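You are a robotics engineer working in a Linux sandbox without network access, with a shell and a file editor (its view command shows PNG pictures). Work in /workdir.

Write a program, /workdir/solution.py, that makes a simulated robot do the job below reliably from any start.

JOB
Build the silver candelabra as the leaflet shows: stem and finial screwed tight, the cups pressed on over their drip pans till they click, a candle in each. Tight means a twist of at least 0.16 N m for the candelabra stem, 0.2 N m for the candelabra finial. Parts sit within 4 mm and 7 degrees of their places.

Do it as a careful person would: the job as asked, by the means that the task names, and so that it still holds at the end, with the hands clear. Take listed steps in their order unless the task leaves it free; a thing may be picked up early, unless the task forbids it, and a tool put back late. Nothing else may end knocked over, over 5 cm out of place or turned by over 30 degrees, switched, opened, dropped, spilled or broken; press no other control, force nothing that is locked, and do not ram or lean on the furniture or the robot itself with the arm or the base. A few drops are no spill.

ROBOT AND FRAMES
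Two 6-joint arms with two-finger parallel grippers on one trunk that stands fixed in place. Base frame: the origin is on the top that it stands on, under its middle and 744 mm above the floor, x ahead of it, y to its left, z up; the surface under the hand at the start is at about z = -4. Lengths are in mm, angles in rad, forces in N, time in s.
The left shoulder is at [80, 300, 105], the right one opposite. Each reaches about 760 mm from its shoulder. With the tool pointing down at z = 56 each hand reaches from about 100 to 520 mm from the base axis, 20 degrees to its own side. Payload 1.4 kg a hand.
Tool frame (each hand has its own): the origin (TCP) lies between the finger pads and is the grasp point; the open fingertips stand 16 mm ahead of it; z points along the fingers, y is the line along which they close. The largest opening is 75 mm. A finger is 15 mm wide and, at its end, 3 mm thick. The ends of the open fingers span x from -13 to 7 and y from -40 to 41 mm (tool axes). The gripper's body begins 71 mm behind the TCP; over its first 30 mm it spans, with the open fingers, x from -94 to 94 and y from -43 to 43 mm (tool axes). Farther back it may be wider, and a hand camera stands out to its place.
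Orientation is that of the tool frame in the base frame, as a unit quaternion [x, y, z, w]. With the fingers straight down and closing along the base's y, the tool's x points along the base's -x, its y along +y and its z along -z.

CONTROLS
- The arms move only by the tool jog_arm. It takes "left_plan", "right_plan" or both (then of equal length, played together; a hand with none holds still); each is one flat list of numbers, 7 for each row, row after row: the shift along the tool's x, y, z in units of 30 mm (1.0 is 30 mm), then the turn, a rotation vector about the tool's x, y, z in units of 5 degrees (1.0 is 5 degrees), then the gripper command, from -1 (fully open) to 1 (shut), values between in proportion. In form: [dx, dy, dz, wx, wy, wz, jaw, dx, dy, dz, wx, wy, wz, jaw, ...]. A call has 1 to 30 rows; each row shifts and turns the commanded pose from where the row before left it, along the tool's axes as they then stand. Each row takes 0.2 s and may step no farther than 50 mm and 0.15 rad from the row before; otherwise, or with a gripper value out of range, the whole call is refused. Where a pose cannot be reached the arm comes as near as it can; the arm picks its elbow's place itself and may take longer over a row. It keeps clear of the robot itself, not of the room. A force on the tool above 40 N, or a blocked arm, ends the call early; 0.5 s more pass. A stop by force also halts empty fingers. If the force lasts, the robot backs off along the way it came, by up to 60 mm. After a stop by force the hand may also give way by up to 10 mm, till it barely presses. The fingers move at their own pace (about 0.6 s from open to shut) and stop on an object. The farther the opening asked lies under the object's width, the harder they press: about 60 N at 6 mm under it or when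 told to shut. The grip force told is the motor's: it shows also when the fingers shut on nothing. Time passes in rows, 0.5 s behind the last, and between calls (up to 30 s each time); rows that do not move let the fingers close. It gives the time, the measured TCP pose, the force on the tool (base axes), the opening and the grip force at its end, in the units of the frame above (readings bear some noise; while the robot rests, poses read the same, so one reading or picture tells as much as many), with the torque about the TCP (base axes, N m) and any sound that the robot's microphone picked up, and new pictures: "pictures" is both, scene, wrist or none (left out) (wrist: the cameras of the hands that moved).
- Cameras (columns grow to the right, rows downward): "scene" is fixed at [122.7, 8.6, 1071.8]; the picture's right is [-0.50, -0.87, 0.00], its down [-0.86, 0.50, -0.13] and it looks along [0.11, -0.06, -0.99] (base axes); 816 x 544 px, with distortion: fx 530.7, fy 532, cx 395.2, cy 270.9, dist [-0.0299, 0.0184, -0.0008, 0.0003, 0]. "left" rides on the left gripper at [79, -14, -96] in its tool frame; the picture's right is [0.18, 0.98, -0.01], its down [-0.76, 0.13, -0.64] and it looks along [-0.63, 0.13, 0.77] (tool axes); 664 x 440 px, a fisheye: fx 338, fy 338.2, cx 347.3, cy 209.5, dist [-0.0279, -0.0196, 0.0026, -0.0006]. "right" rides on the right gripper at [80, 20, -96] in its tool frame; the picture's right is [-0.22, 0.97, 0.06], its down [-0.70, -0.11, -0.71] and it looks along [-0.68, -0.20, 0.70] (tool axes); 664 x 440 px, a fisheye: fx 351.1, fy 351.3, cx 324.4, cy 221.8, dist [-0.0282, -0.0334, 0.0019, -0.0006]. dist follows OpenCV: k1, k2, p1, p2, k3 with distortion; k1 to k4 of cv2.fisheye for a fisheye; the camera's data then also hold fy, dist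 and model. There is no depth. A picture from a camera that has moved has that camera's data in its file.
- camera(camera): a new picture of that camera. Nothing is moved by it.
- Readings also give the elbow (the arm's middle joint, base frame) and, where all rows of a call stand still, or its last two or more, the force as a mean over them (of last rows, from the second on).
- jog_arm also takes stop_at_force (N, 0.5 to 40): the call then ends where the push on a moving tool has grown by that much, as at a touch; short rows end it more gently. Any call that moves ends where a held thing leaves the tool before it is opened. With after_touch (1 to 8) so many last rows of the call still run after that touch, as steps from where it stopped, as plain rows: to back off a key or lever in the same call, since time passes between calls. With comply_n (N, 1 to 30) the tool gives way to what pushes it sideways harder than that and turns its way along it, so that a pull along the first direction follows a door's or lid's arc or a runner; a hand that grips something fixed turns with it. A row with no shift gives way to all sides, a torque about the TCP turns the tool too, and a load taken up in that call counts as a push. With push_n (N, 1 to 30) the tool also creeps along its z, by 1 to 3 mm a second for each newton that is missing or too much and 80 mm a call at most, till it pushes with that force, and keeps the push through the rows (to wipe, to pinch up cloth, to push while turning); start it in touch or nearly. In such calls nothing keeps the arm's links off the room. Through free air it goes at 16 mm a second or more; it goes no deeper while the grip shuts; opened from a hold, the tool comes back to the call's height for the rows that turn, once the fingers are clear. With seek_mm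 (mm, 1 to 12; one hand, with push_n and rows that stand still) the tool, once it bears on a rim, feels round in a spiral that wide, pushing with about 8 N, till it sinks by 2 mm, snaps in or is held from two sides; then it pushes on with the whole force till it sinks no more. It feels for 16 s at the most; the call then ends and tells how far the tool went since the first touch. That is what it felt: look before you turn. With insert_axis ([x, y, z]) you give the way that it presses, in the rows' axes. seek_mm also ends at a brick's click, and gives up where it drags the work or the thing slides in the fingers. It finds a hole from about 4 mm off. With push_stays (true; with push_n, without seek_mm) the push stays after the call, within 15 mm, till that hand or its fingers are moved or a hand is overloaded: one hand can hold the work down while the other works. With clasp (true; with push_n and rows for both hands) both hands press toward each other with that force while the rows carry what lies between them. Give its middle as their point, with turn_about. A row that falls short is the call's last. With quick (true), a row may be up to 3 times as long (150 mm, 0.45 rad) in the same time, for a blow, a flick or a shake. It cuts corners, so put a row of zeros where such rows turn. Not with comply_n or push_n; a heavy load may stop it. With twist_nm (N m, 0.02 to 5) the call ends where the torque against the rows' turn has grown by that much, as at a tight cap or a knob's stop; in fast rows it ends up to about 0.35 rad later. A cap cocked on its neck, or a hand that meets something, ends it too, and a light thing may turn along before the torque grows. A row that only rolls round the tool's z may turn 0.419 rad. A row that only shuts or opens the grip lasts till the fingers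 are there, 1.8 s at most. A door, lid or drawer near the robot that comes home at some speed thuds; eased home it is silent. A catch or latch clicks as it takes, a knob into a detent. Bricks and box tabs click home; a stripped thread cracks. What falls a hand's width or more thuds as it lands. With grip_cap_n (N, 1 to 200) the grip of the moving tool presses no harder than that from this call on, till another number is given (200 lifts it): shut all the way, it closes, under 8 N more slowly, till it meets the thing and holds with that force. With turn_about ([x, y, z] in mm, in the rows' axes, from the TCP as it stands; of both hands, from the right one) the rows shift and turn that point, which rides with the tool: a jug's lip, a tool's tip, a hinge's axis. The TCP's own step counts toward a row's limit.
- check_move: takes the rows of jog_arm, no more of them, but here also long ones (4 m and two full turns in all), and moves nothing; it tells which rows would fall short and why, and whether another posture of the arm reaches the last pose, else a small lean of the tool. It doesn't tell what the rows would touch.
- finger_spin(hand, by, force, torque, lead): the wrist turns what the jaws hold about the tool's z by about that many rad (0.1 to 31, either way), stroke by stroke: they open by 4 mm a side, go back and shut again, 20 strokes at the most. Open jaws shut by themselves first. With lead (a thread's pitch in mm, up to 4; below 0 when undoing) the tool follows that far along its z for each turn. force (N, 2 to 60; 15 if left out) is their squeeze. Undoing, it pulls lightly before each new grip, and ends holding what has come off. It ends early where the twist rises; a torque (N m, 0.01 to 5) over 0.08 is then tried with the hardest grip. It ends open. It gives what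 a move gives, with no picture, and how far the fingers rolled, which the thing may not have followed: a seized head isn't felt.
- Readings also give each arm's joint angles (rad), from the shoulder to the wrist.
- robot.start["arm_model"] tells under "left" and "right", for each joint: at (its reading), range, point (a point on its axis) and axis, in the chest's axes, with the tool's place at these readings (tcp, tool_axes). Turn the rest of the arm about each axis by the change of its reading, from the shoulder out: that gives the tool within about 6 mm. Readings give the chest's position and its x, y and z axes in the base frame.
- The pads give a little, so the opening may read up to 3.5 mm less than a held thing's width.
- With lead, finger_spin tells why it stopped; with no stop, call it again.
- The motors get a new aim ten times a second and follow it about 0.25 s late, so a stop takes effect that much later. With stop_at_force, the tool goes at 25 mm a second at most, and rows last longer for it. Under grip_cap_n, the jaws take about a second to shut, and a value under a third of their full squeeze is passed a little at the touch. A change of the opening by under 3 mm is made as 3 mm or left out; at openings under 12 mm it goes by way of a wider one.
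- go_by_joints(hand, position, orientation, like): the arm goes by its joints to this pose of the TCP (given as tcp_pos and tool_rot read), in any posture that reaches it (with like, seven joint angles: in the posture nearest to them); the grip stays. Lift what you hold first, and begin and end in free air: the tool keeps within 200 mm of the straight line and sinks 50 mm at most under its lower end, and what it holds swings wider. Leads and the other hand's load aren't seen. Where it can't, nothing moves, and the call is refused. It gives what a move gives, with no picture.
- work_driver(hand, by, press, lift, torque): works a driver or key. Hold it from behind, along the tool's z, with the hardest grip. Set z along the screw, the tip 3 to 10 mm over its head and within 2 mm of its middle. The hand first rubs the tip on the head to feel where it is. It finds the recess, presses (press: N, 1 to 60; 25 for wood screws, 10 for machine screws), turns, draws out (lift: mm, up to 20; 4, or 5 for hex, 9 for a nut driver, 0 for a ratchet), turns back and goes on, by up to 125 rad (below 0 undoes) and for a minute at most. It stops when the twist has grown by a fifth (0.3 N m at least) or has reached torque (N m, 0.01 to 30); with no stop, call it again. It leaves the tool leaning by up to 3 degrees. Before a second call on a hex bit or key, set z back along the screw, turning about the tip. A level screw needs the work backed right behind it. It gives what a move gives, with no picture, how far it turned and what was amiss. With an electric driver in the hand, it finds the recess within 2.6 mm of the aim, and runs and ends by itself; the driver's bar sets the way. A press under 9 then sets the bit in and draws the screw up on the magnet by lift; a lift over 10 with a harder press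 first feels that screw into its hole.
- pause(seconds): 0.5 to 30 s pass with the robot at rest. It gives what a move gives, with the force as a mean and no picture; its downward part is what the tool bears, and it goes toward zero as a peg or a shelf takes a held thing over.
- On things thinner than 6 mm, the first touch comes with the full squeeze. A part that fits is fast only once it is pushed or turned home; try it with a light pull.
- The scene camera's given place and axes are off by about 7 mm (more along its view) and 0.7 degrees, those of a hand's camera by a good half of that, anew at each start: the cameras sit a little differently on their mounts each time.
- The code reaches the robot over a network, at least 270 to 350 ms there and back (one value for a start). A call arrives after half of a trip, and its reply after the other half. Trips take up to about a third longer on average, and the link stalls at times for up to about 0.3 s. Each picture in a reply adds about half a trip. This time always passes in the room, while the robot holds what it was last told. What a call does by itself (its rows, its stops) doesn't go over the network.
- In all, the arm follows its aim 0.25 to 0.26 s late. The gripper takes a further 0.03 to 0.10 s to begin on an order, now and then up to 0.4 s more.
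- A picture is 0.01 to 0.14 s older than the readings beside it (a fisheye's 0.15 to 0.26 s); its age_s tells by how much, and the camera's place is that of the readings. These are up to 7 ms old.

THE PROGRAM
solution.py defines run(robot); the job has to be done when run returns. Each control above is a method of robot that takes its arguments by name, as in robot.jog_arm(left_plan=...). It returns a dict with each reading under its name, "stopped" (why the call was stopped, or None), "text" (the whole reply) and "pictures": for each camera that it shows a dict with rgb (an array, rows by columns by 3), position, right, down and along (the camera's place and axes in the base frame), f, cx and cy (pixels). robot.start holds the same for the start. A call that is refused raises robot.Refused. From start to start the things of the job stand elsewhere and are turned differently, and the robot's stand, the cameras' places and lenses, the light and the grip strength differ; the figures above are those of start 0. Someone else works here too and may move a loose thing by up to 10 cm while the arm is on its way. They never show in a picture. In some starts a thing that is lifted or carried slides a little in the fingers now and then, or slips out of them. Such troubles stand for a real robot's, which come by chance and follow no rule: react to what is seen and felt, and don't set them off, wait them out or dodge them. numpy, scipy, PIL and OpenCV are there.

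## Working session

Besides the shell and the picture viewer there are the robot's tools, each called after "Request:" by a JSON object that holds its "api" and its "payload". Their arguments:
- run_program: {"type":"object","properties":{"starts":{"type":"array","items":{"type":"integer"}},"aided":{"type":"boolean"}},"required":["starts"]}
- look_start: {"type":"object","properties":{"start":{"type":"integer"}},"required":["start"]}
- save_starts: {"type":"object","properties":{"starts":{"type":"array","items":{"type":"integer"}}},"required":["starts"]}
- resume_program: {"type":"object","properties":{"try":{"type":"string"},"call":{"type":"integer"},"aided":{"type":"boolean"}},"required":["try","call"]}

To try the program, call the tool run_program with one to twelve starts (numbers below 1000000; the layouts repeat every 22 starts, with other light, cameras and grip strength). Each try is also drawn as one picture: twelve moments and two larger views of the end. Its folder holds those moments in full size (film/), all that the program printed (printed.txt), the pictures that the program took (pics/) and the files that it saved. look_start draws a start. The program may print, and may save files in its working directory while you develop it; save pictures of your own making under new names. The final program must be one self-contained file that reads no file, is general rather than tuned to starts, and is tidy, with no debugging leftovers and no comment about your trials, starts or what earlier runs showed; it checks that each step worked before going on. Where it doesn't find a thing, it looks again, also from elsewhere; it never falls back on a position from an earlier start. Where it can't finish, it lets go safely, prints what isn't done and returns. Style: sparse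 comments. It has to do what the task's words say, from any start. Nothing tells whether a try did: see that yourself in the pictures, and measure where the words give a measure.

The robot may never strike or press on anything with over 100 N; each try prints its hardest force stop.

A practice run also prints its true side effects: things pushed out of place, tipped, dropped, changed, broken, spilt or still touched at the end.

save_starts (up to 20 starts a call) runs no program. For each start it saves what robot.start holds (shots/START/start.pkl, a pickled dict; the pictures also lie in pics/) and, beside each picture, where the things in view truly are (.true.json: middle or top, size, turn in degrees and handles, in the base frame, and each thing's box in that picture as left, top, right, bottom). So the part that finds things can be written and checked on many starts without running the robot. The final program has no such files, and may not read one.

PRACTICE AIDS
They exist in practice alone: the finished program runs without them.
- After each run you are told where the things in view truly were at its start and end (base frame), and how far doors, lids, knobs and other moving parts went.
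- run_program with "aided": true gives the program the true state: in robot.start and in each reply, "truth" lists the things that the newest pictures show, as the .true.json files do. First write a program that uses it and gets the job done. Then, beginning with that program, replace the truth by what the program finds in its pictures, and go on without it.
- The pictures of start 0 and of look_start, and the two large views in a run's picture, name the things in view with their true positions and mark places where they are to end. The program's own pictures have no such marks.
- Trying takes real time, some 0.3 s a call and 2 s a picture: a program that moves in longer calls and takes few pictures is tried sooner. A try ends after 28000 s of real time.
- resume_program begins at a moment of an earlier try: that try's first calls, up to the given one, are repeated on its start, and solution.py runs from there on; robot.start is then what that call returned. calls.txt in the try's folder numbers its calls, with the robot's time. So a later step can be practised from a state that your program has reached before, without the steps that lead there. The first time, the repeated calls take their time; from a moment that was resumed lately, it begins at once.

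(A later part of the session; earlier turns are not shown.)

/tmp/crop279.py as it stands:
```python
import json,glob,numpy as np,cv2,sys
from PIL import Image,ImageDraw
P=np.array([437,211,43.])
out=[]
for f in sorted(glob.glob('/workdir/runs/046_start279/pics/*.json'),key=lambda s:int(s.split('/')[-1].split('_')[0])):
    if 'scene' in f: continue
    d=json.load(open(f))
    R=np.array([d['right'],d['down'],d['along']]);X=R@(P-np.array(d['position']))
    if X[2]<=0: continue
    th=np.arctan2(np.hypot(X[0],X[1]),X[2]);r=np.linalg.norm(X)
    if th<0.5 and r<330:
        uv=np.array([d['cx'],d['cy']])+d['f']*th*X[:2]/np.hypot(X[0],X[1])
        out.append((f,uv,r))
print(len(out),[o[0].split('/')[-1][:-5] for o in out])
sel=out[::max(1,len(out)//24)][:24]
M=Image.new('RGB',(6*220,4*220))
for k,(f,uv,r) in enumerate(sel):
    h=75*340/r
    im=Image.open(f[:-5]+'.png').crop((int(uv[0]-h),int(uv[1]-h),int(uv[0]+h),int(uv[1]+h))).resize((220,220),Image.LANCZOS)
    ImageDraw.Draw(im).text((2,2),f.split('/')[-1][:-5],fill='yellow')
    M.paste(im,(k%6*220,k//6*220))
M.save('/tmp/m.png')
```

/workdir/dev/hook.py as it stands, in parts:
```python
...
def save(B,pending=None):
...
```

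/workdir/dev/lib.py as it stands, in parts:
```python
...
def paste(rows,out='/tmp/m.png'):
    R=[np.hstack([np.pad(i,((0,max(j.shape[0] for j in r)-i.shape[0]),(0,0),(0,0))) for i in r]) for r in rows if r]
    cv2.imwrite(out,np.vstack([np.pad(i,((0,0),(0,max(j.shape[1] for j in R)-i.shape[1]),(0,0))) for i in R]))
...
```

Request:
{"api": "run_program", "payload": {"starts": [284,285,286,287,288,289,290,291,292,293]}}

```text
start 284: the program ran to its end; ended at 3883 s after 1615 calls; force stops 0; side effects: none; picture: runs/049_start284/film.png
truly, at the start (base frame, mm): candelabra foot middle [259.0, -392.0, 15.0], turned -93.0 degrees; candelabra hub middle [163.0, -239.0, 2.0], turned 27.0 degrees; candelabra arm middle [554.0, -644.0, 11.0], turned -166.0 degrees; drip pan middle [497.0, -143.0, 13.0], turned 104.0 degrees; red candle middle [461.0, 5.0, 46.0], turned 109.0 degrees; candelabra arm middle [548.0, -276.0, 0.0], turned 102.0 degrees; drip pan middle [419.0, -162.0, 13.0], turned 75.0 degrees; red candle middle [383.0, -14.0, 46.0], turned 59.0 degrees; candelabra arm middle [569.0, -35.0, 0.0], turned 90.0 degrees; drip pan middle [342.0, -181.0, 13.0], turned -36.0 degrees; red candle middle [306.0, -33.0, 46.0], turned 63.0 degrees; candelabra arm middle [675.0, -641.0, 7.0], turned -15.0 degrees; drip pan middle [264.0, -200.0, 13.0], turned -78.0 degrees; red candle middle [228.0, -52.0, 46.0], turned 64.0 degrees; candelabra stem middle [490.0, -343.0, 5.0], turned 161.0 degrees; candelabra finial middle [332.0, -507.0, 5.0], turned -153.0 degrees
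truly, at the end (base frame, mm): candelabra foot middle [369.0, -358.0, 15.0], turned -103.0 degrees; candelabra hub middle [369.0, -358.0, 121.0], turned -114.0 degrees; candelabra arm middle [394.0, -302.0, 141.0], turned 66.0 degrees; drip pan middle [408.0, -270.0, 159.0], turned 104.0 degrees; red candle middle [410.0, -267.0, 221.0], turned 96.0 degrees; candelabra arm middle [424.0, -383.0, 141.0], turned -24.0 degrees; drip pan middle [329.0, -446.0, 159.0], turned 1.0 degrees; red candle middle [459.0, -399.0, 221.0], turned -19.0 degrees; candelabra arm middle [343.0, -413.0, 141.0], turned -114.0 degrees; drip pan middle [280.0, -319.0, 159.0], turned -61.0 degrees; red candle middle [277.0, -318.0, 221.0], turned 73.0 degrees; candelabra arm middle [313.0, -333.0, 141.0], turned 156.0 degrees; drip pan middle [458.0, -398.0, 159.0], turned -68.0 degrees; red candle middle [327.0, -448.0, 221.0], turned 12.0 degrees; candelabra stem middle [369.0, -358.0, 85.0], turned -163.0 degrees; candelabra finial middle [369.0, -358.0, 166.0], turned 171.0 degrees
the goal is out of reach
the arm is gone
the other hand misses the arm
the arm is gone
the cup is gone
the candle sits badly in the fingers
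the candle does not sit right
the candle is gone
The candelabra is built.

start 285: the program ran to its end; ended at 2604 s after 1115 calls; force stops 0; side effects: none; picture: runs/049_start285/film.png
truly, at the start (base frame, mm): candelabra foot middle [380.0, -223.0, 21.0], turned -176.0 degrees; candelabra hub middle [299.0, -28.0, 17.0], turned 71.0 degrees; candelabra arm middle [70.0, -116.0, 7.0], turned 79.0 degrees; drip pan middle [223.0, -481.0, 19.0], turned -56.0 degrees; red candle middle [256.0, -629.0, 53.0], turned 88.0 degrees; candelabra arm middle [479.0, 70.0, 9.0], turned 73.0 degrees; drip pan middle [301.0, -463.0, 19.0], turned 130.0 degrees; red candle middle [334.0, -612.0, 53.0], turned -28.0 degrees; candelabra arm middle [160.0, -32.0, 15.0], turned -37.0 degrees; drip pan middle [379.0, -446.0, 19.0], turned 12.0 degrees; red candle middle [412.0, -594.0, 53.0], turned -117.0 degrees; candelabra arm middle [314.0, 36.0, 18.0], turned -150.0 degrees; drip pan middle [457.0, -428.0, 19.0], turned -22.0 degrees; red candle middle [490.0, -577.0, 53.0], turned -89.0 degrees; candelabra stem middle [493.0, 7.0, 14.0], turned -62.0 degrees; candelabra finial middle [276.0, -372.0, 11.0], turned -176.0 degrees
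truly, at the end (base frame, mm): candelabra foot middle [377.0, -224.0, 21.0], turned -179.0 degrees; candelabra hub middle [377.0, -224.0, 128.0], turned -21.0 degrees; candelabra arm middle [398.0, -167.0, 147.0], turned 69.0 degrees; drip pan middle [468.0, -259.0, 165.0], turned 45.0 degrees; red candle middle [283.0, -189.0, 228.0], turned 107.0 degrees; candelabra arm middle [355.0, -281.0, 147.0], turned -111.0 degrees; drip pan middle [343.0, -315.0, 165.0], turned 168.0 degrees; red candle middle [411.0, -131.0, 228.0], turned -8.0 degrees; candelabra arm middle [434.0, -246.0, 147.0], turned -21.0 degrees; drip pan middle [411.0, -134.0, 165.0], turned 89.0 degrees; red candle middle [341.0, -317.0, 228.0], turned -134.0 degrees; candelabra arm middle [320.0, -203.0, 147.0], turned 159.0 degrees; drip pan middle [286.0, -190.0, 165.0], turned -34.0 degrees; red candle middle [470.0, -260.0, 228.0], turned -77.0 degrees; candelabra stem middle [377.0, -224.0, 91.0], turned -58.0 degrees; candelabra finial middle [377.0, -224.0, 173.0], turned -138.0 degrees
the stem is gone
The candelabra is built.

start 286: the program ran to its end; ended at 2917 s after 1236 calls; force stops 0; side effects: none; picture: runs/049_start286/film.png
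truly, at the start (base frame, mm): candelabra foot middle [420.0, -33.0, 19.0], turned -105.0 degrees; candelabra hub middle [129.0, -17.0, 7.0], turned -159.0 degrees; candelabra arm middle [308.0, 127.0, 9.0], turned 5.0 degrees; drip pan middle [222.0, -205.0, 17.0], turned 53.0 degrees; red candle middle [224.0, -328.0, 51.0], turned 178.0 degrees; candelabra arm middle [220.0, 199.0, 11.0], turned -106.0 degrees; drip pan middle [302.0, -203.0, 17.0], turned 6.0 degrees; red candle middle [307.0, -355.0, 51.0], turned -177.0 degrees; candelabra arm middle [297.0, 265.0, 15.0], turned -109.0 degrees; drip pan middle [382.0, -200.0, 17.0], turned -7.0 degrees; red candle middle [387.0, -352.0, 51.0], turned 108.0 degrees; candelabra arm middle [617.0, 263.0, 5.0], turned -153.0 degrees; drip pan middle [462.0, -197.0, 17.0], turned 87.0 degrees; red candle middle [467.0, -349.0, 51.0], turned -44.0 degrees; candelabra stem middle [441.0, 84.0, 11.0], turned -153.0 degrees; candelabra finial middle [156.0, 282.0, 9.0], turned 59.0 degrees
truly, at the end (base frame, mm): candelabra foot middle [418.0, -34.0, 19.0], turned -108.0 degrees; candelabra hub middle [418.0, -34.0, 126.0], turned 163.0 degrees; candelabra arm middle [435.0, 24.0, 145.0], turned 73.0 degrees; drip pan middle [325.0, -6.0, 163.0], turned 108.0 degrees; red candle middle [445.0, 62.0, 226.0], turned -109.0 degrees; candelabra arm middle [359.0, -17.0, 145.0], turned 163.0 degrees; drip pan middle [446.0, 58.0, 163.0], turned 13.0 degrees; red candle middle [322.0, -6.0, 226.0], turned -166.0 degrees; candelabra arm middle [476.0, -52.0, 145.0], turned -17.0 degrees; drip pan middle [510.0, -62.0, 163.0], turned -52.0 degrees; red candle middle [513.0, -64.0, 226.0], turned 126.0 degrees; candelabra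 arm middle [400.0, -93.0, 145.0], turned -107.0 degrees; drip pan middle [390.0, -127.0, 163.0], turned 107.0 degrees; red candle middle [388.0, -130.0, 226.0], turned -30.0 degrees; candelabra stem middle [418.0, -34.0, 89.0], turned -58.0 degrees; candelabra finial middle [418.0, -34.0, 171.0], turned 156.0 degrees
the arm is gone
the pan sits badly in the fingers
the right arm stopped: stopped in row 2 (right hand): the held thing left the tool; the commanded pose is now the measured one
The candelabra is built.

start 287: the program ran to its end; ended at 4835 s after 1980 calls; force stops 0; side effects: candelabra arm on the floor; picture: runs/049_start287/film.png
truly, at the start (base frame, mm): candelabra foot middle [430.0, -404.0, 15.0], turned -61.0 degrees; candelabra hub middle [616.0, -614.0, 11.0], turned -8.0 degrees; candelabra arm middle [167.0, -298.0, 1.0], turned 135.0 degrees; drip pan middle [453.0, -174.0, 13.0], turned 56.0 degrees; red candle middle [402.0, -31.0, 47.0], turned -160.0 degrees; candelabra arm middle [201.0, -391.0, 0.0], turned -67.0 degrees; drip pan middle [378.0, -201.0, 13.0], turned 142.0 degrees; red candle middle [327.0, -58.0, 47.0], turned -40.0 degrees; candelabra arm middle [459.0, -272.0, 0.0], turned 179.0 degrees; drip pan middle [303.0, -228.0, 13.0], turned 178.0 degrees; red candle middle [252.0, -85.0, 47.0], turned 148.0 degrees; candelabra arm middle [675.0, -751.0, 3.0], turned 45.0 degrees; drip pan middle [227.0, -255.0, 13.0], turned -36.0 degrees; red candle middle [176.0, -112.0, 47.0], turned -74.0 degrees; candelabra stem middle [547.0, -389.0, 6.0], turned 162.0 degrees; candelabra finial middle [493.0, -240.0, 5.0], turned -119.0 degrees
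truly, at the end (base frame, mm): candelabra foot middle [427.0, -403.0, 15.0], turned -71.0 degrees; candelabra hub middle [426.0, -403.0, 122.0], turned -30.0 degrees; candelabra arm middle [479.0, -434.0, 141.0], turned -30.0 degrees; drip pan middle [343.0, -354.0, 159.0], turned 116.0 degrees; red candle middle [340.0, -353.0, 221.0], turned 175.0 degrees; candelabra arm middle [373.0, -372.0, 141.0], turned 150.0 degrees; drip pan middle [509.0, -452.0, 159.0], turned 36.0 degrees; red candle middle [476.0, -317.0, 221.0], turned -50.0 degrees; candelabra arm middle [457.0, -350.0, 141.0], turned 60.0 degrees; drip pan middle [475.0, -320.0, 159.0], turned 171.0 degrees; red candle middle [512.0, -453.0, 221.0], turned 32.0 degrees; drip pan middle [227.0, -255.0, 13.0], turned -36.0 degrees; red candle middle [176.0, -112.0, 47.0], turned -74.0 degrees; candelabra stem middle [427.0, -403.0, 85.0], turned -157.0 degrees; candelabra finial middle [427.0, -403.0, 167.0], turned -157.0 degrees; candle cup middle [475.0, -319.0, 175.0], turned 156.0 degrees
the left arm stopped: row 8 (row 8: the arm would meet the other arm; short by 6.0 mm and 0.0 rad)
the arm is gone
the next arm is not to be found
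the next arm is not to be found
the next arm is not to be found
the next arm is not to be found
Not done: 1 candle, 1 pan, 1 arm, 1 cup.

start 288: the program ran to its end; ended at 2490 s after 1051 calls; force stops 0; side effects: none; picture: runs/049_start288/film.png
truly, at the start (base frame, mm): candelabra foot middle [341.0, -127.0, 20.0], turned -135.0 degrees; candelabra hub middle [148.0, 60.0, 8.0], turned -74.0 degrees; candelabra arm middle [277.0, 154.0, 14.0], turned 143.0 degrees; drip pan middle [234.0, -304.0, 18.0], turned -83.0 degrees; red candle middle [252.0, -455.0, 52.0], turned 89.0 degrees; candelabra arm middle [533.0, 193.0, 10.0], turned 96.0 degrees; drip pan middle [313.0, -295.0, 18.0], turned -10.0 degrees; red candle middle [332.0, -446.0, 52.0], turned 67.0 degrees; candelabra arm middle [352.0, 106.0, 14.0], turned -141.0 degrees; drip pan middle [393.0, -285.0, 18.0], turned -83.0 degrees; red candle middle [411.0, -436.0, 52.0], turned 5.0 degrees; candelabra arm middle [474.0, 171.0, 14.0], turned -80.0 degrees; drip pan middle [472.0, -275.0, 18.0], turned -71.0 degrees; red candle middle [490.0, -426.0, 52.0], turned 94.0 degrees; candelabra stem middle [174.0, -152.0, 11.0], turned -159.0 degrees; candelabra finial middle [414.0, 155.0, 18.0], turned -174.0 degrees
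truly, at the end (base frame, mm): candelabra foot middle [338.0, -129.0, 20.0], turned -140.0 degrees; candelabra hub middle [337.0, -129.0, 127.0], turned -119.0 degrees; candelabra arm middle [367.0, -76.0, 147.0], turned 60.0 degrees; drip pan middle [422.0, -177.0, 165.0], turned -114.0 degrees; red candle middle [424.0, -179.0, 227.0], turned 98.0 degrees; candelabra arm middle [307.0, -183.0, 147.0], turned -119.0 degrees; drip pan middle [289.0, -213.0, 165.0], turned -93.0 degrees; red candle middle [250.0, -81.0, 227.0], turned 92.0 degrees; candelabra arm middle [390.0, -160.0, 147.0], turned -29.0 degrees; drip pan middle [253.0, -82.0, 165.0], turned -40.0 degrees; red candle middle [288.0, -216.0, 227.0], turned 7.0 degrees; candelabra arm middle [284.0, -100.0, 147.0], turned 151.0 degrees; drip pan middle [386.0, -46.0, 165.0], turned -7.0 degrees; red candle middle [387.0, -43.0, 227.0], turned 170.0 degrees; candelabra stem middle [338.0, -129.0, 91.0], turned 165.0 degrees; candelabra finial middle [338.0, -129.0, 172.0], turned 119.0 degrees
The candelabra is built.

start 289: the program ran to its end; ended at 2979 s after 1249 calls; force stops 0; side effects: none; picture: runs/049_start289/film.png
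truly, at the start (base frame, mm): candelabra foot middle [268.0, -2.0, 22.0], turned 109.0 degrees; candelabra hub middle [216.0, 180.0, 16.0], turned -72.0 degrees; candelabra arm middle [243.0, 272.0, 13.0], turned -15.0 degrees; drip pan middle [183.0, -246.0, 20.0], turned 85.0 degrees; red candle middle [183.0, -398.0, 53.0], turned 148.0 degrees; candelabra arm middle [570.0, 180.0, 11.0], turned 75.0 degrees; drip pan middle [263.0, -246.0, 20.0], turned -118.0 degrees; red candle middle [263.0, -398.0, 53.0], turned -168.0 degrees; candelabra arm middle [504.0, 21.0, 7.0], turned 115.0 degrees; drip pan middle [343.0, -246.0, 20.0], turned -125.0 degrees; red candle middle [343.0, -398.0, 53.0], turned -35.0 degrees; candelabra arm middle [436.0, 183.0, 15.0], turned -176.0 degrees; drip pan middle [423.0, -246.0, 20.0], turned 137.0 degrees; red candle middle [423.0, -398.0, 53.0], turned -166.0 degrees; candelabra stem middle [604.0, 303.0, 15.0], turned 36.0 degrees; candelabra finial middle [465.0, -110.0, 12.0], turned 3.0 degrees
truly, at the end (base frame, mm): candelabra foot middle [268.0, 0.0, 22.0], turned 108.0 degrees; candelabra hub middle [267.0, 0.0, 128.0], turned -145.0 degrees; candelabra arm middle [217.0, -35.0, 148.0], turned -145.0 degrees; drip pan middle [211.0, 79.0, 166.0], turned 103.0 degrees; red candle middle [349.0, 58.0, 228.0], turned -62.0 degrees; candelabra arm middle [302.0, -50.0, 148.0], turned -55.0 degrees; drip pan middle [346.0, 56.0, 166.0], turned -63.0 degrees; red candle middle [209.0, 81.0, 228.0], turned -115.0 degrees; candelabra arm middle [232.0, 50.0, 148.0], turned 125.0 degrees; drip pan middle [323.0, -79.0, 166.0], turned -46.0 degrees; red candle middle [186.0, -57.0, 228.0], turned -13.0 degrees;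 candelabra arm middle [317.0, 35.0, 148.0], turned 35.0 degrees; drip pan middle [188.0, -56.0, 166.0], turned -169.0 degrees; red candle middle [324.0, -82.0, 228.0], turned -173.0 degrees; candelabra stem middle [268.0, 0.0, 92.0], turned 37.0 degrees; candelabra finial middle [268.0, 0.0, 173.0], turned -90.0 degrees
the stem is gone
the arm is gone
the arm is gone
the goal is out of reach
the cup is gone
The candelabra is built.

start 290: the program ran to its end; ended at 2711 s after 1134 calls; force stops 0; side effects: none; picture: runs/049_start290/film.png
truly, at the start (base frame, mm): candelabra foot middle [329.0, -80.0, 16.0], turned -91.0 degrees; candelabra hub middle [118.0, -22.0, 4.0], turned -165.0 degrees; candelabra arm middle [451.0, 211.0, 9.0], turned 40.0 degrees; drip pan middle [206.0, -260.0, 14.0], turned 59.0 degrees; red candle middle [214.0, -412.0, 48.0], turned -46.0 degrees; candelabra arm middle [346.0, 176.0, 9.0], turned 135.0 degrees; drip pan middle [286.0, -256.0, 14.0], turned 160.0 degrees; red candle middle [294.0, -407.0, 48.0], turned -43.0 degrees; candelabra arm middle [209.0, 236.0, 9.0], turned 158.0 degrees; drip pan middle [366.0, -251.0, 14.0], turned 15.0 degrees; red candle middle [382.0, -374.0, 48.0], turned 9.0 degrees; candelabra arm middle [468.0, 84.0, 6.0], turned 175.0 degrees; drip pan middle [446.0, -247.0, 14.0], turned -137.0 degrees; red candle middle [461.0, -371.0, 48.0], turned 108.0 degrees; candelabra stem middle [460.0, -127.0, 7.0], turned -133.0 degrees; candelabra finial middle [465.0, -26.0, 6.0], turned -51.0 degrees
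truly, at the end (base frame, mm): candelabra foot middle [327.0, -81.0, 16.0], turned -95.0 degrees; candelabra hub middle [326.0, -81.0, 123.0], turned -88.0 degrees; candelabra arm middle [265.0, -83.0, 142.0], turned -178.0 degrees; drip pan middle [229.0, -85.0, 160.0], turned -9.0 degrees; red candle middle [226.0, -85.0, 222.0], turned 96.0 degrees; candelabra arm middle [387.0, -78.0, 142.0], turned 2.0 degrees; drip pan middle [322.0, 17.0, 160.0], turned 147.0 degrees; red candle middle [426.0, -77.0, 222.0], turned -42.0 degrees; candelabra arm middle [328.0, -142.0, 142.0], turned -88.0 degrees; drip pan middle [422.0, -77.0, 160.0], turned 26.0 degrees; red candle middle [330.0, -181.0, 222.0], turned 30.0 degrees; candelabra arm middle [323.0, -20.0, 142.0], turned 92.0 degrees; drip pan middle [330.0, -178.0, 160.0], turned -91.0 degrees; red candle middle [321.0, 19.0, 222.0], turned 152.0 degrees; candelabra stem middle [327.0, -81.0, 86.0], turned 164.0 degrees; candelabra finial middle [327.0, -81.0, 168.0], turned 109.0 degrees
The candelabra is built.

start 291: the program ran to its end; ended at 2853 s after 1183 calls; force stops 0; side effects: none; picture: runs/049_start291/film.png
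truly, at the start (base frame, mm): candelabra foot middle [156.0, -107.0, 23.0], turned 96.0 degrees; candelabra hub middle [426.0, -157.0, 11.0], turned -3.0 degrees; candelabra arm middle [159.0, 211.0, 17.0], turned -65.0 degrees; drip pan middle [326.0, -310.0, 21.0], turned -129.0 degrees; red candle middle [370.0, -456.0, 55.0], turned 6.0 degrees; candelabra arm middle [289.0, 171.0, 16.0], turned 40.0 degrees; drip pan middle [402.0, -287.0, 21.0], turned -114.0 degrees; red candle middle [446.0, -432.0, 55.0], turned 58.0 degrees; candelabra arm middle [481.0, 284.0, 11.0], turned -38.0 degrees; drip pan middle [479.0, -264.0, 21.0], turned 37.0 degrees; red candle middle [523.0, -409.0, 55.0], turned 24.0 degrees; candelabra arm middle [423.0, -34.0, 8.0], turned 24.0 degrees; drip pan middle [555.0, -241.0, 21.0], turned -121.0 degrees; red candle middle [599.0, -386.0, 55.0], turned -173.0 degrees; candelabra stem middle [342.0, -20.0, 14.0], turned 18.0 degrees; candelabra finial middle [256.0, 18.0, 13.0], turned -109.0 degrees
truly, at the end (base frame, mm): candelabra foot middle [269.0, -101.0, 23.0], turned 89.0 degrees; candelabra hub middle [268.0, -101.0, 130.0], turned 59.0 degrees; candelabra arm middle [237.0, -153.0, 149.0], turned -121.0 degrees; drip pan middle [317.0, -18.0, 167.0], turned -67.0 degrees; red candle middle [319.0, -15.0, 229.0], turned 64.0 degrees; candelabra arm middle [299.0, -48.0, 149.0], turned 59.0 degrees; drip pan middle [218.0, -184.0, 167.0], turned -82.0 degrees; red candle middle [354.0, -152.0, 229.0], turned 77.0 degrees; candelabra arm middle [321.0, -132.0, 149.0], turned -31.0 degrees; drip pan middle [185.0, -51.0, 167.0], turned 51.0 degrees; red candle middle [182.0, -50.0, 229.0], turned 67.0 degrees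; candelabra arm middle [216.0, -70.0, 149.0], turned 149.0 degrees; drip pan middle [352.0, -150.0, 167.0], turned -143.0 degrees; red candle middle [215.0, -185.0, 229.0], turned -132.0 degrees; candelabra stem middle [269.0, -101.0, 93.0], turned -74.0 degrees; candelabra finial middle [269.0, -101.0, 175.0], turned -131.0 degrees
the arm sits badly in the fingers
The candelabra is built.

start 292: the program ran to its end; ended at 2639 s after 1103 calls; force stops 0; side effects: none; picture: runs/049_start292/film.png
truly, at the start (base frame, mm): candelabra foot middle [407.0, -270.0, 16.0], turned -155.0 degrees; candelabra hub middle [302.0, -60.0, 11.0], turned -173.0 degrees; candelabra arm middle [246.0, -169.0, 1.0], turned -98.0 degrees; drip pan middle [309.0, -462.0, 14.0], turned 57.0 degrees; red candle middle [352.0, -607.0, 47.0], turned 16.0 degrees; candelabra arm middle [175.0, -143.0, 5.0], turned 132.0 degrees; drip pan middle [385.0, -439.0, 14.0], turned 92.0 degrees; red candle middle [429.0, -584.0, 47.0], turned 179.0 degrees; candelabra arm middle [140.0, 74.0, 5.0], turned 81.0 degrees; drip pan middle [462.0, -416.0, 14.0], turned 35.0 degrees; red candle middle [506.0, -561.0, 47.0], turned -77.0 degrees; candelabra arm middle [506.0, 54.0, 5.0], turned -162.0 degrees; drip pan middle [538.0, -393.0, 14.0], turned -50.0 degrees; red candle middle [582.0, -538.0, 47.0], turned -151.0 degrees; candelabra stem middle [313.0, -146.0, 6.0], turned -143.0 degrees; candelabra finial middle [223.0, 53.0, 14.0], turned -106.0 degrees
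truly, at the end (base frame, mm): candelabra foot middle [405.0, -271.0, 16.0], turned -158.0 degrees; candelabra hub middle [404.0, -271.0, 122.0], turned 148.0 degrees; candelabra arm middle [352.0, -239.0, 142.0], turned 148.0 degrees; drip pan middle [487.0, -322.0, 160.0], turned 57.0 degrees; red candle middle [319.0, -218.0, 222.0], turned 27.0 degrees; candelabra arm middle [436.0, -219.0, 142.0], turned 58.0 degrees; drip pan middle [353.0, -353.0, 160.0], turned 92.0 degrees; red candle middle [351.0, -355.0, 222.0], turned 154.0 degrees; candelabra arm middle [372.0, -322.0, 142.0], turned -122.0 degrees; drip pan middle [322.0, -219.0, 160.0], turned 25.0 degrees; red candle middle [489.0, -323.0, 222.0], turned -91.0 degrees; candelabra arm middle [456.0, -303.0, 142.0], turned -32.0 degrees; drip pan middle [455.0, -188.0, 160.0], turned -71.0 degrees; red candle middle [457.0, -186.0, 222.0], turned -151.0 degrees; candelabra stem middle [405.0, -271.0, 86.0], turned -30.0 degrees; candelabra finial middle [405.0, -271.0, 167.0], turned 148.0 degrees
the stem is gone
The candelabra is built.

start 293: the program ran to its end; ended at 2742 s after 1142 calls; force stops 0; side effects: none; picture: runs/049_start293/film.png
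truly, at the start (base frame, mm): candelabra foot middle [317.0, -166.0, 19.0], turned -176.0 degrees; candelabra hub middle [175.0, -256.0, 6.0], turned 71.0 degrees; candelabra arm middle [117.0, -82.0, 4.0], turned 17.0 degrees; drip pan middle [277.0, -399.0, 17.0], turned 3.0 degrees; red candle middle [286.0, -550.0, 50.0], turned 17.0 degrees; candelabra arm middle [487.0, -66.0, 7.0], turned -69.0 degrees; drip pan middle [357.0, -394.0, 17.0], turned 61.0 degrees; red candle middle [366.0, -545.0, 50.0], turned -158.0 degrees; candelabra arm middle [198.0, 150.0, 9.0], turned -81.0 degrees; drip pan middle [437.0, -389.0, 17.0], turned -86.0 degrees; red candle middle [446.0, -540.0, 50.0], turned 91.0 degrees; candelabra arm middle [500.0, 206.0, 12.0], turned -55.0 degrees; drip pan middle [517.0, -384.0, 17.0], turned -158.0 degrees; red candle middle [526.0, -535.0, 50.0], turned -28.0 degrees; candelabra stem middle [329.0, -14.0, 17.0], turned -88.0 degrees; candelabra finial middle [158.0, -20.0, 9.0], turned 177.0 degrees
truly, at the end (base frame, mm): candelabra foot middle [314.0, -167.0, 19.0], turned 180.0 degrees; candelabra hub middle [314.0, -168.0, 125.0], turned -115.0 degrees; candelabra arm middle [289.0, -223.0, 145.0], turned -115.0 degrees; drip pan middle [226.0, -127.0, 163.0], turned 90.0 degrees; red candle middle [405.0, -209.0, 225.0], turned 35.0 degrees; candelabra arm middle [339.0, -112.0, 145.0], turned 65.0 degrees; drip pan middle [355.0, -79.0, 163.0], turned 41.0 degrees; red candle middle [271.0, -258.0, 225.0], turned -153.0 degrees; candelabra arm middle [259.0, -142.0, 145.0], turned 156.0 degrees; drip pan middle [274.0, -256.0, 163.0], turned -78.0 degrees; red candle middle [355.0, -77.0, 225.0], turned 115.0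 degrees; candelabra arm middle [370.0, -193.0, 145.0], turned -25.0 degrees; drip pan middle [402.0, -208.0, 163.0], turned -133.0 degrees; red candle middle [223.0, -127.0, 225.0], turned 72.0 degrees; candelabra stem middle [314.0, -167.0, 89.0], turned 130.0 degrees; candelabra finial middle [314.0, -167.0, 170.0], turned 155.0 degrees
The candelabra is built.
```

```bash
cd /workdir; export OMP_NUM_THREADS=1; cmp solution.py dev/final_049.py && cmp solution.py runs/049_start293/solution.py && echo same; ls runs/049_start287/film; python3 - <<'E'
from PIL import Image,ImageDraw
import glob
M=Image.new('RGB',(5*330,2*300))
for k,s in enumerate(range(284,294)):
    im=Image.open(sorted(glob.glob(f'/workdir/runs/049_start{s}/film/*.png'))[-1]).convert('RGB');w,h=im.size
    im=im.crop((int(w*.2),0,int(w*.85),int(h*.88))).resize((330,300),Image.LANCZOS);ImageDraw.Draw(im).text((3,3),str(s),fill='yellow');M.paste(im,(k%5*330,k//5*300))
M.save('/tmp/m.png')
E
```

```text
same
00_0s.png
01_84s.png
02_197s.png
03_453s.png
04_877s.png
05_1205s.png
06_1656s.png
07_2262s.png
08_3091s.png
09_3611s.png
10_4222s.png
11_4835s.png
```

View /workdir/runs/049_start287/film.png

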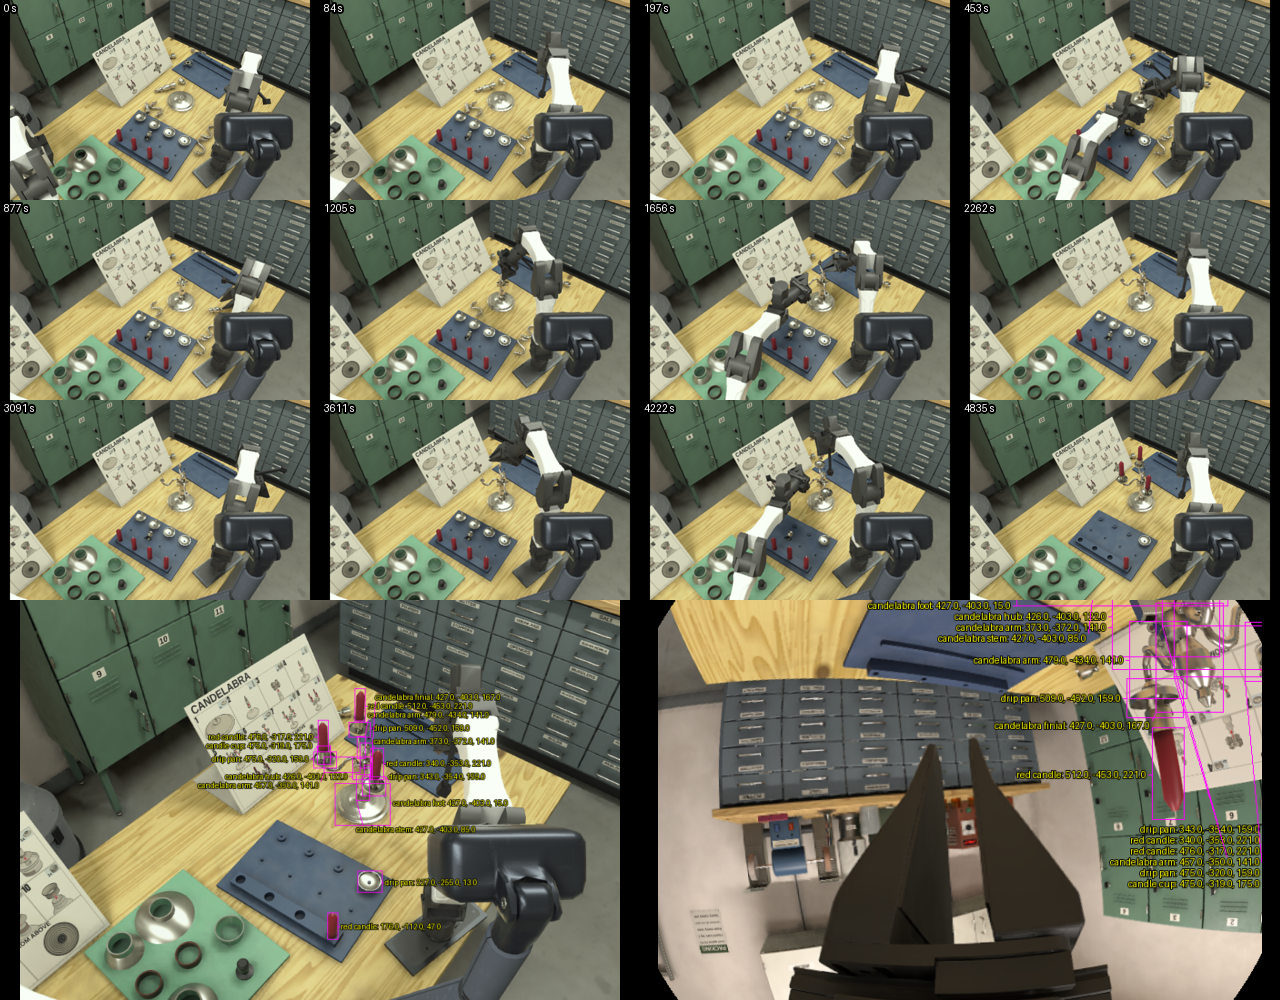

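View /tmp/m.png

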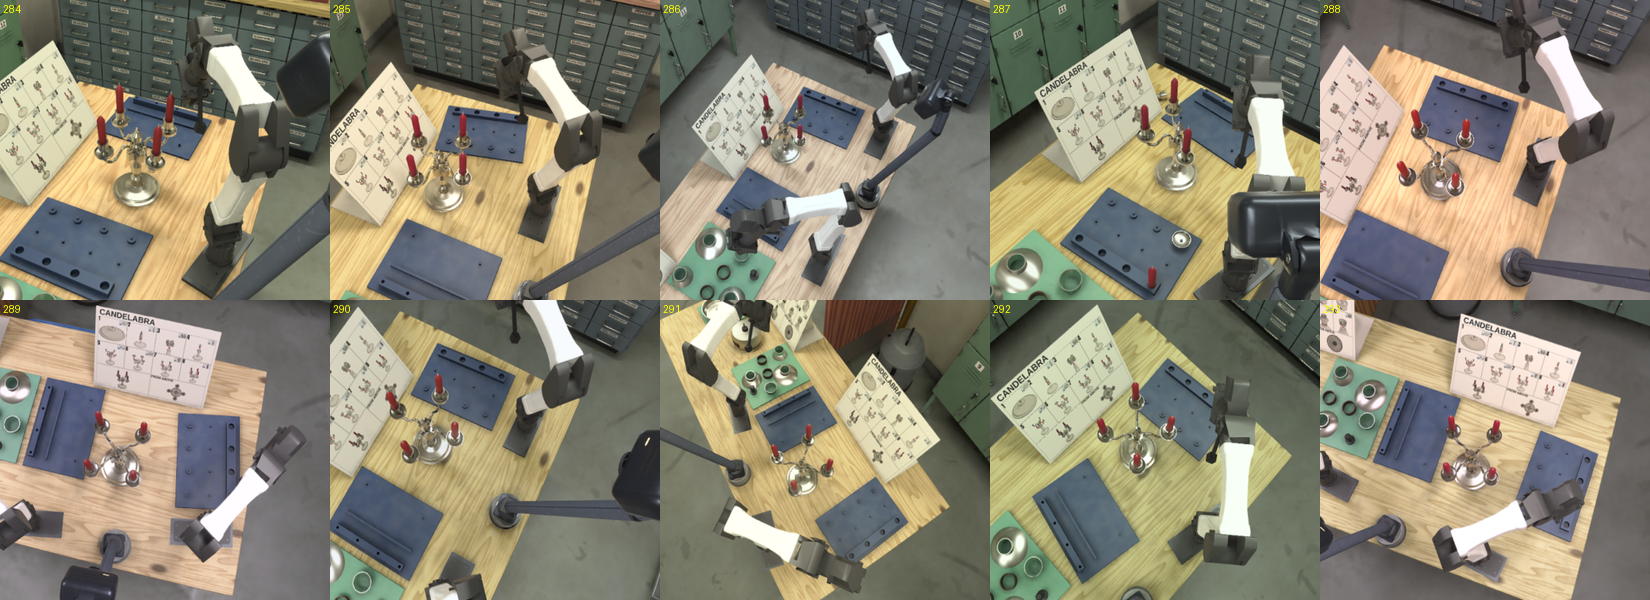

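```bash
cd /workdir; export OMP_NUM_THREADS=1; sed -e 's/046_start279/049_start287/; s/\[437,211,43.\]/[675,-751,3.]/; s/th<0.5 and r<330/th<0.62 and r<560/; s#/tmp/m.png#/tmp/m2.png#; s/h=75/h=130/; s/sel=out.*/sel=[o for o in out if int(o[0].split("\/")[-1].split("_")[0])<1100];sel=[sel[i] for i in np.unique(np.linspace(0,len(sel)-1,24).astype(int))]/' /tmp/crop279.py > /tmp/crop287.py; python3 /tmp/crop287.py | cut -c1-1200
```

```text
58 ['133_right', '151_right', '159_right', '164_right', '167_right', '171_right', '175_right', '317_right', '323_right', '756_right', '760_right', '763_right', '766_right', '780_right', '783_right', '786_right', '792_right', '795_right', '798_right', '910_right', '913_right', '938_right', '941_right', '951_right', '954_right', '1141_right', '1152_right', '1155_right', '1162_right', '1165_right', '1177_right', '1180_right', '1234_right', '1344_right', '1347_right', '1356_right', '1390_right', '1394_right', '1401_right', '1450_right', '1453_right', '1563_right', '1579_right', '1582_right', '1585_right', '1627_right', '1643_right', '1711_right', '1715_right', '1725_right', '1730_right', '1832_right', '1890_right', '1893_right', '2025_right', '2028_right', '2037_right', '2042_right']
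```

View /tmp/m2.png

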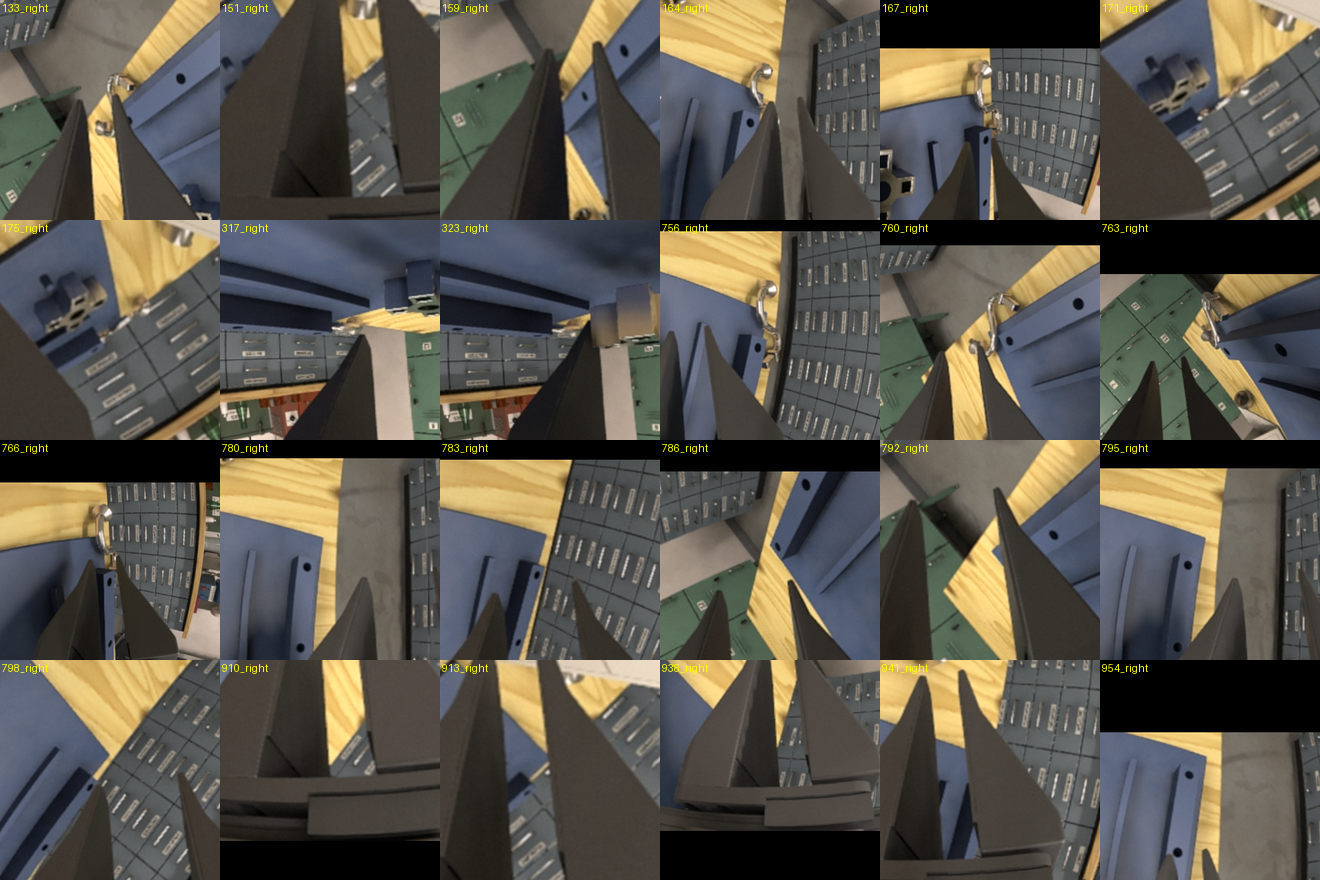

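```bash
cd /workdir; grep -nE "^\s*(import|from) " solution.py; echo ---; grep -nE "open\(|pickle|imwrite|np\.save|np\.load|truth|report|DEBUG|TODO" solution.py; echo ---; grep -n "print(" solution.py; echo ---; grep -nE '(#|""").*\b([Ll]ayout|[Tt]rial|starts|earlier|tested|tuned|runs? [0-9])' solution.py; echo ---; grep -c '#' solution.py; awk 'length>150' solution.py | wc -l
```

```text
2:import contextlib
3:import copy
4:import functools
5:import itertools
7:import cv2
8:import numpy as np
9:from scipy import ndimage
10:from scipy.optimize import lsq_linear
11:from scipy.spatial import ConvexHull
12:from scipy.spatial.distance import cdist
13:from scipy.spatial.transform import Rotation
---
---
1338:def footprint(parts, margin):
1405:        self.wood = self.top & (agreement > 0.3) & ~footprint(self.trays + self.mats, 8)
1408:        self.on_mats = footprint(self.mats, -4) & (green < 0.4)
1465:        holes = self.top & ~grown(grown(self.wood, 8), -8) & ~footprint(self.fixtures + parts, 12)
1471:        on_mats = self.on_mats & ~footprint(parts, 8)
1668:        taken = footprint([p for p in known if p not in self.ground.trays + self.ground.mats], 10)
1676:            promise = (blur(there[..., 0], 16) - 0.5 * blur(there[..., 0], 45) - doubt - footprint(known, 50) if kinds == ["foot"] else
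1804:        self.doubt = np.float32(0.4 * grown(ground.covered([], 190), -10) + 0.3 * footprint(ground.mats, -20) + ~grown(ground.top, 20)
2629:        taken = footprint(parts + self.room.fixtures, 2) | ~grown(self.ground.top, -50)
2915:                print(error)
2936:        print(f"Stopped, as {error}.")
2940:    print(f"Not done: {', '.join(left)}." if left else "The candelabra is built.")
---
---
22
0
```

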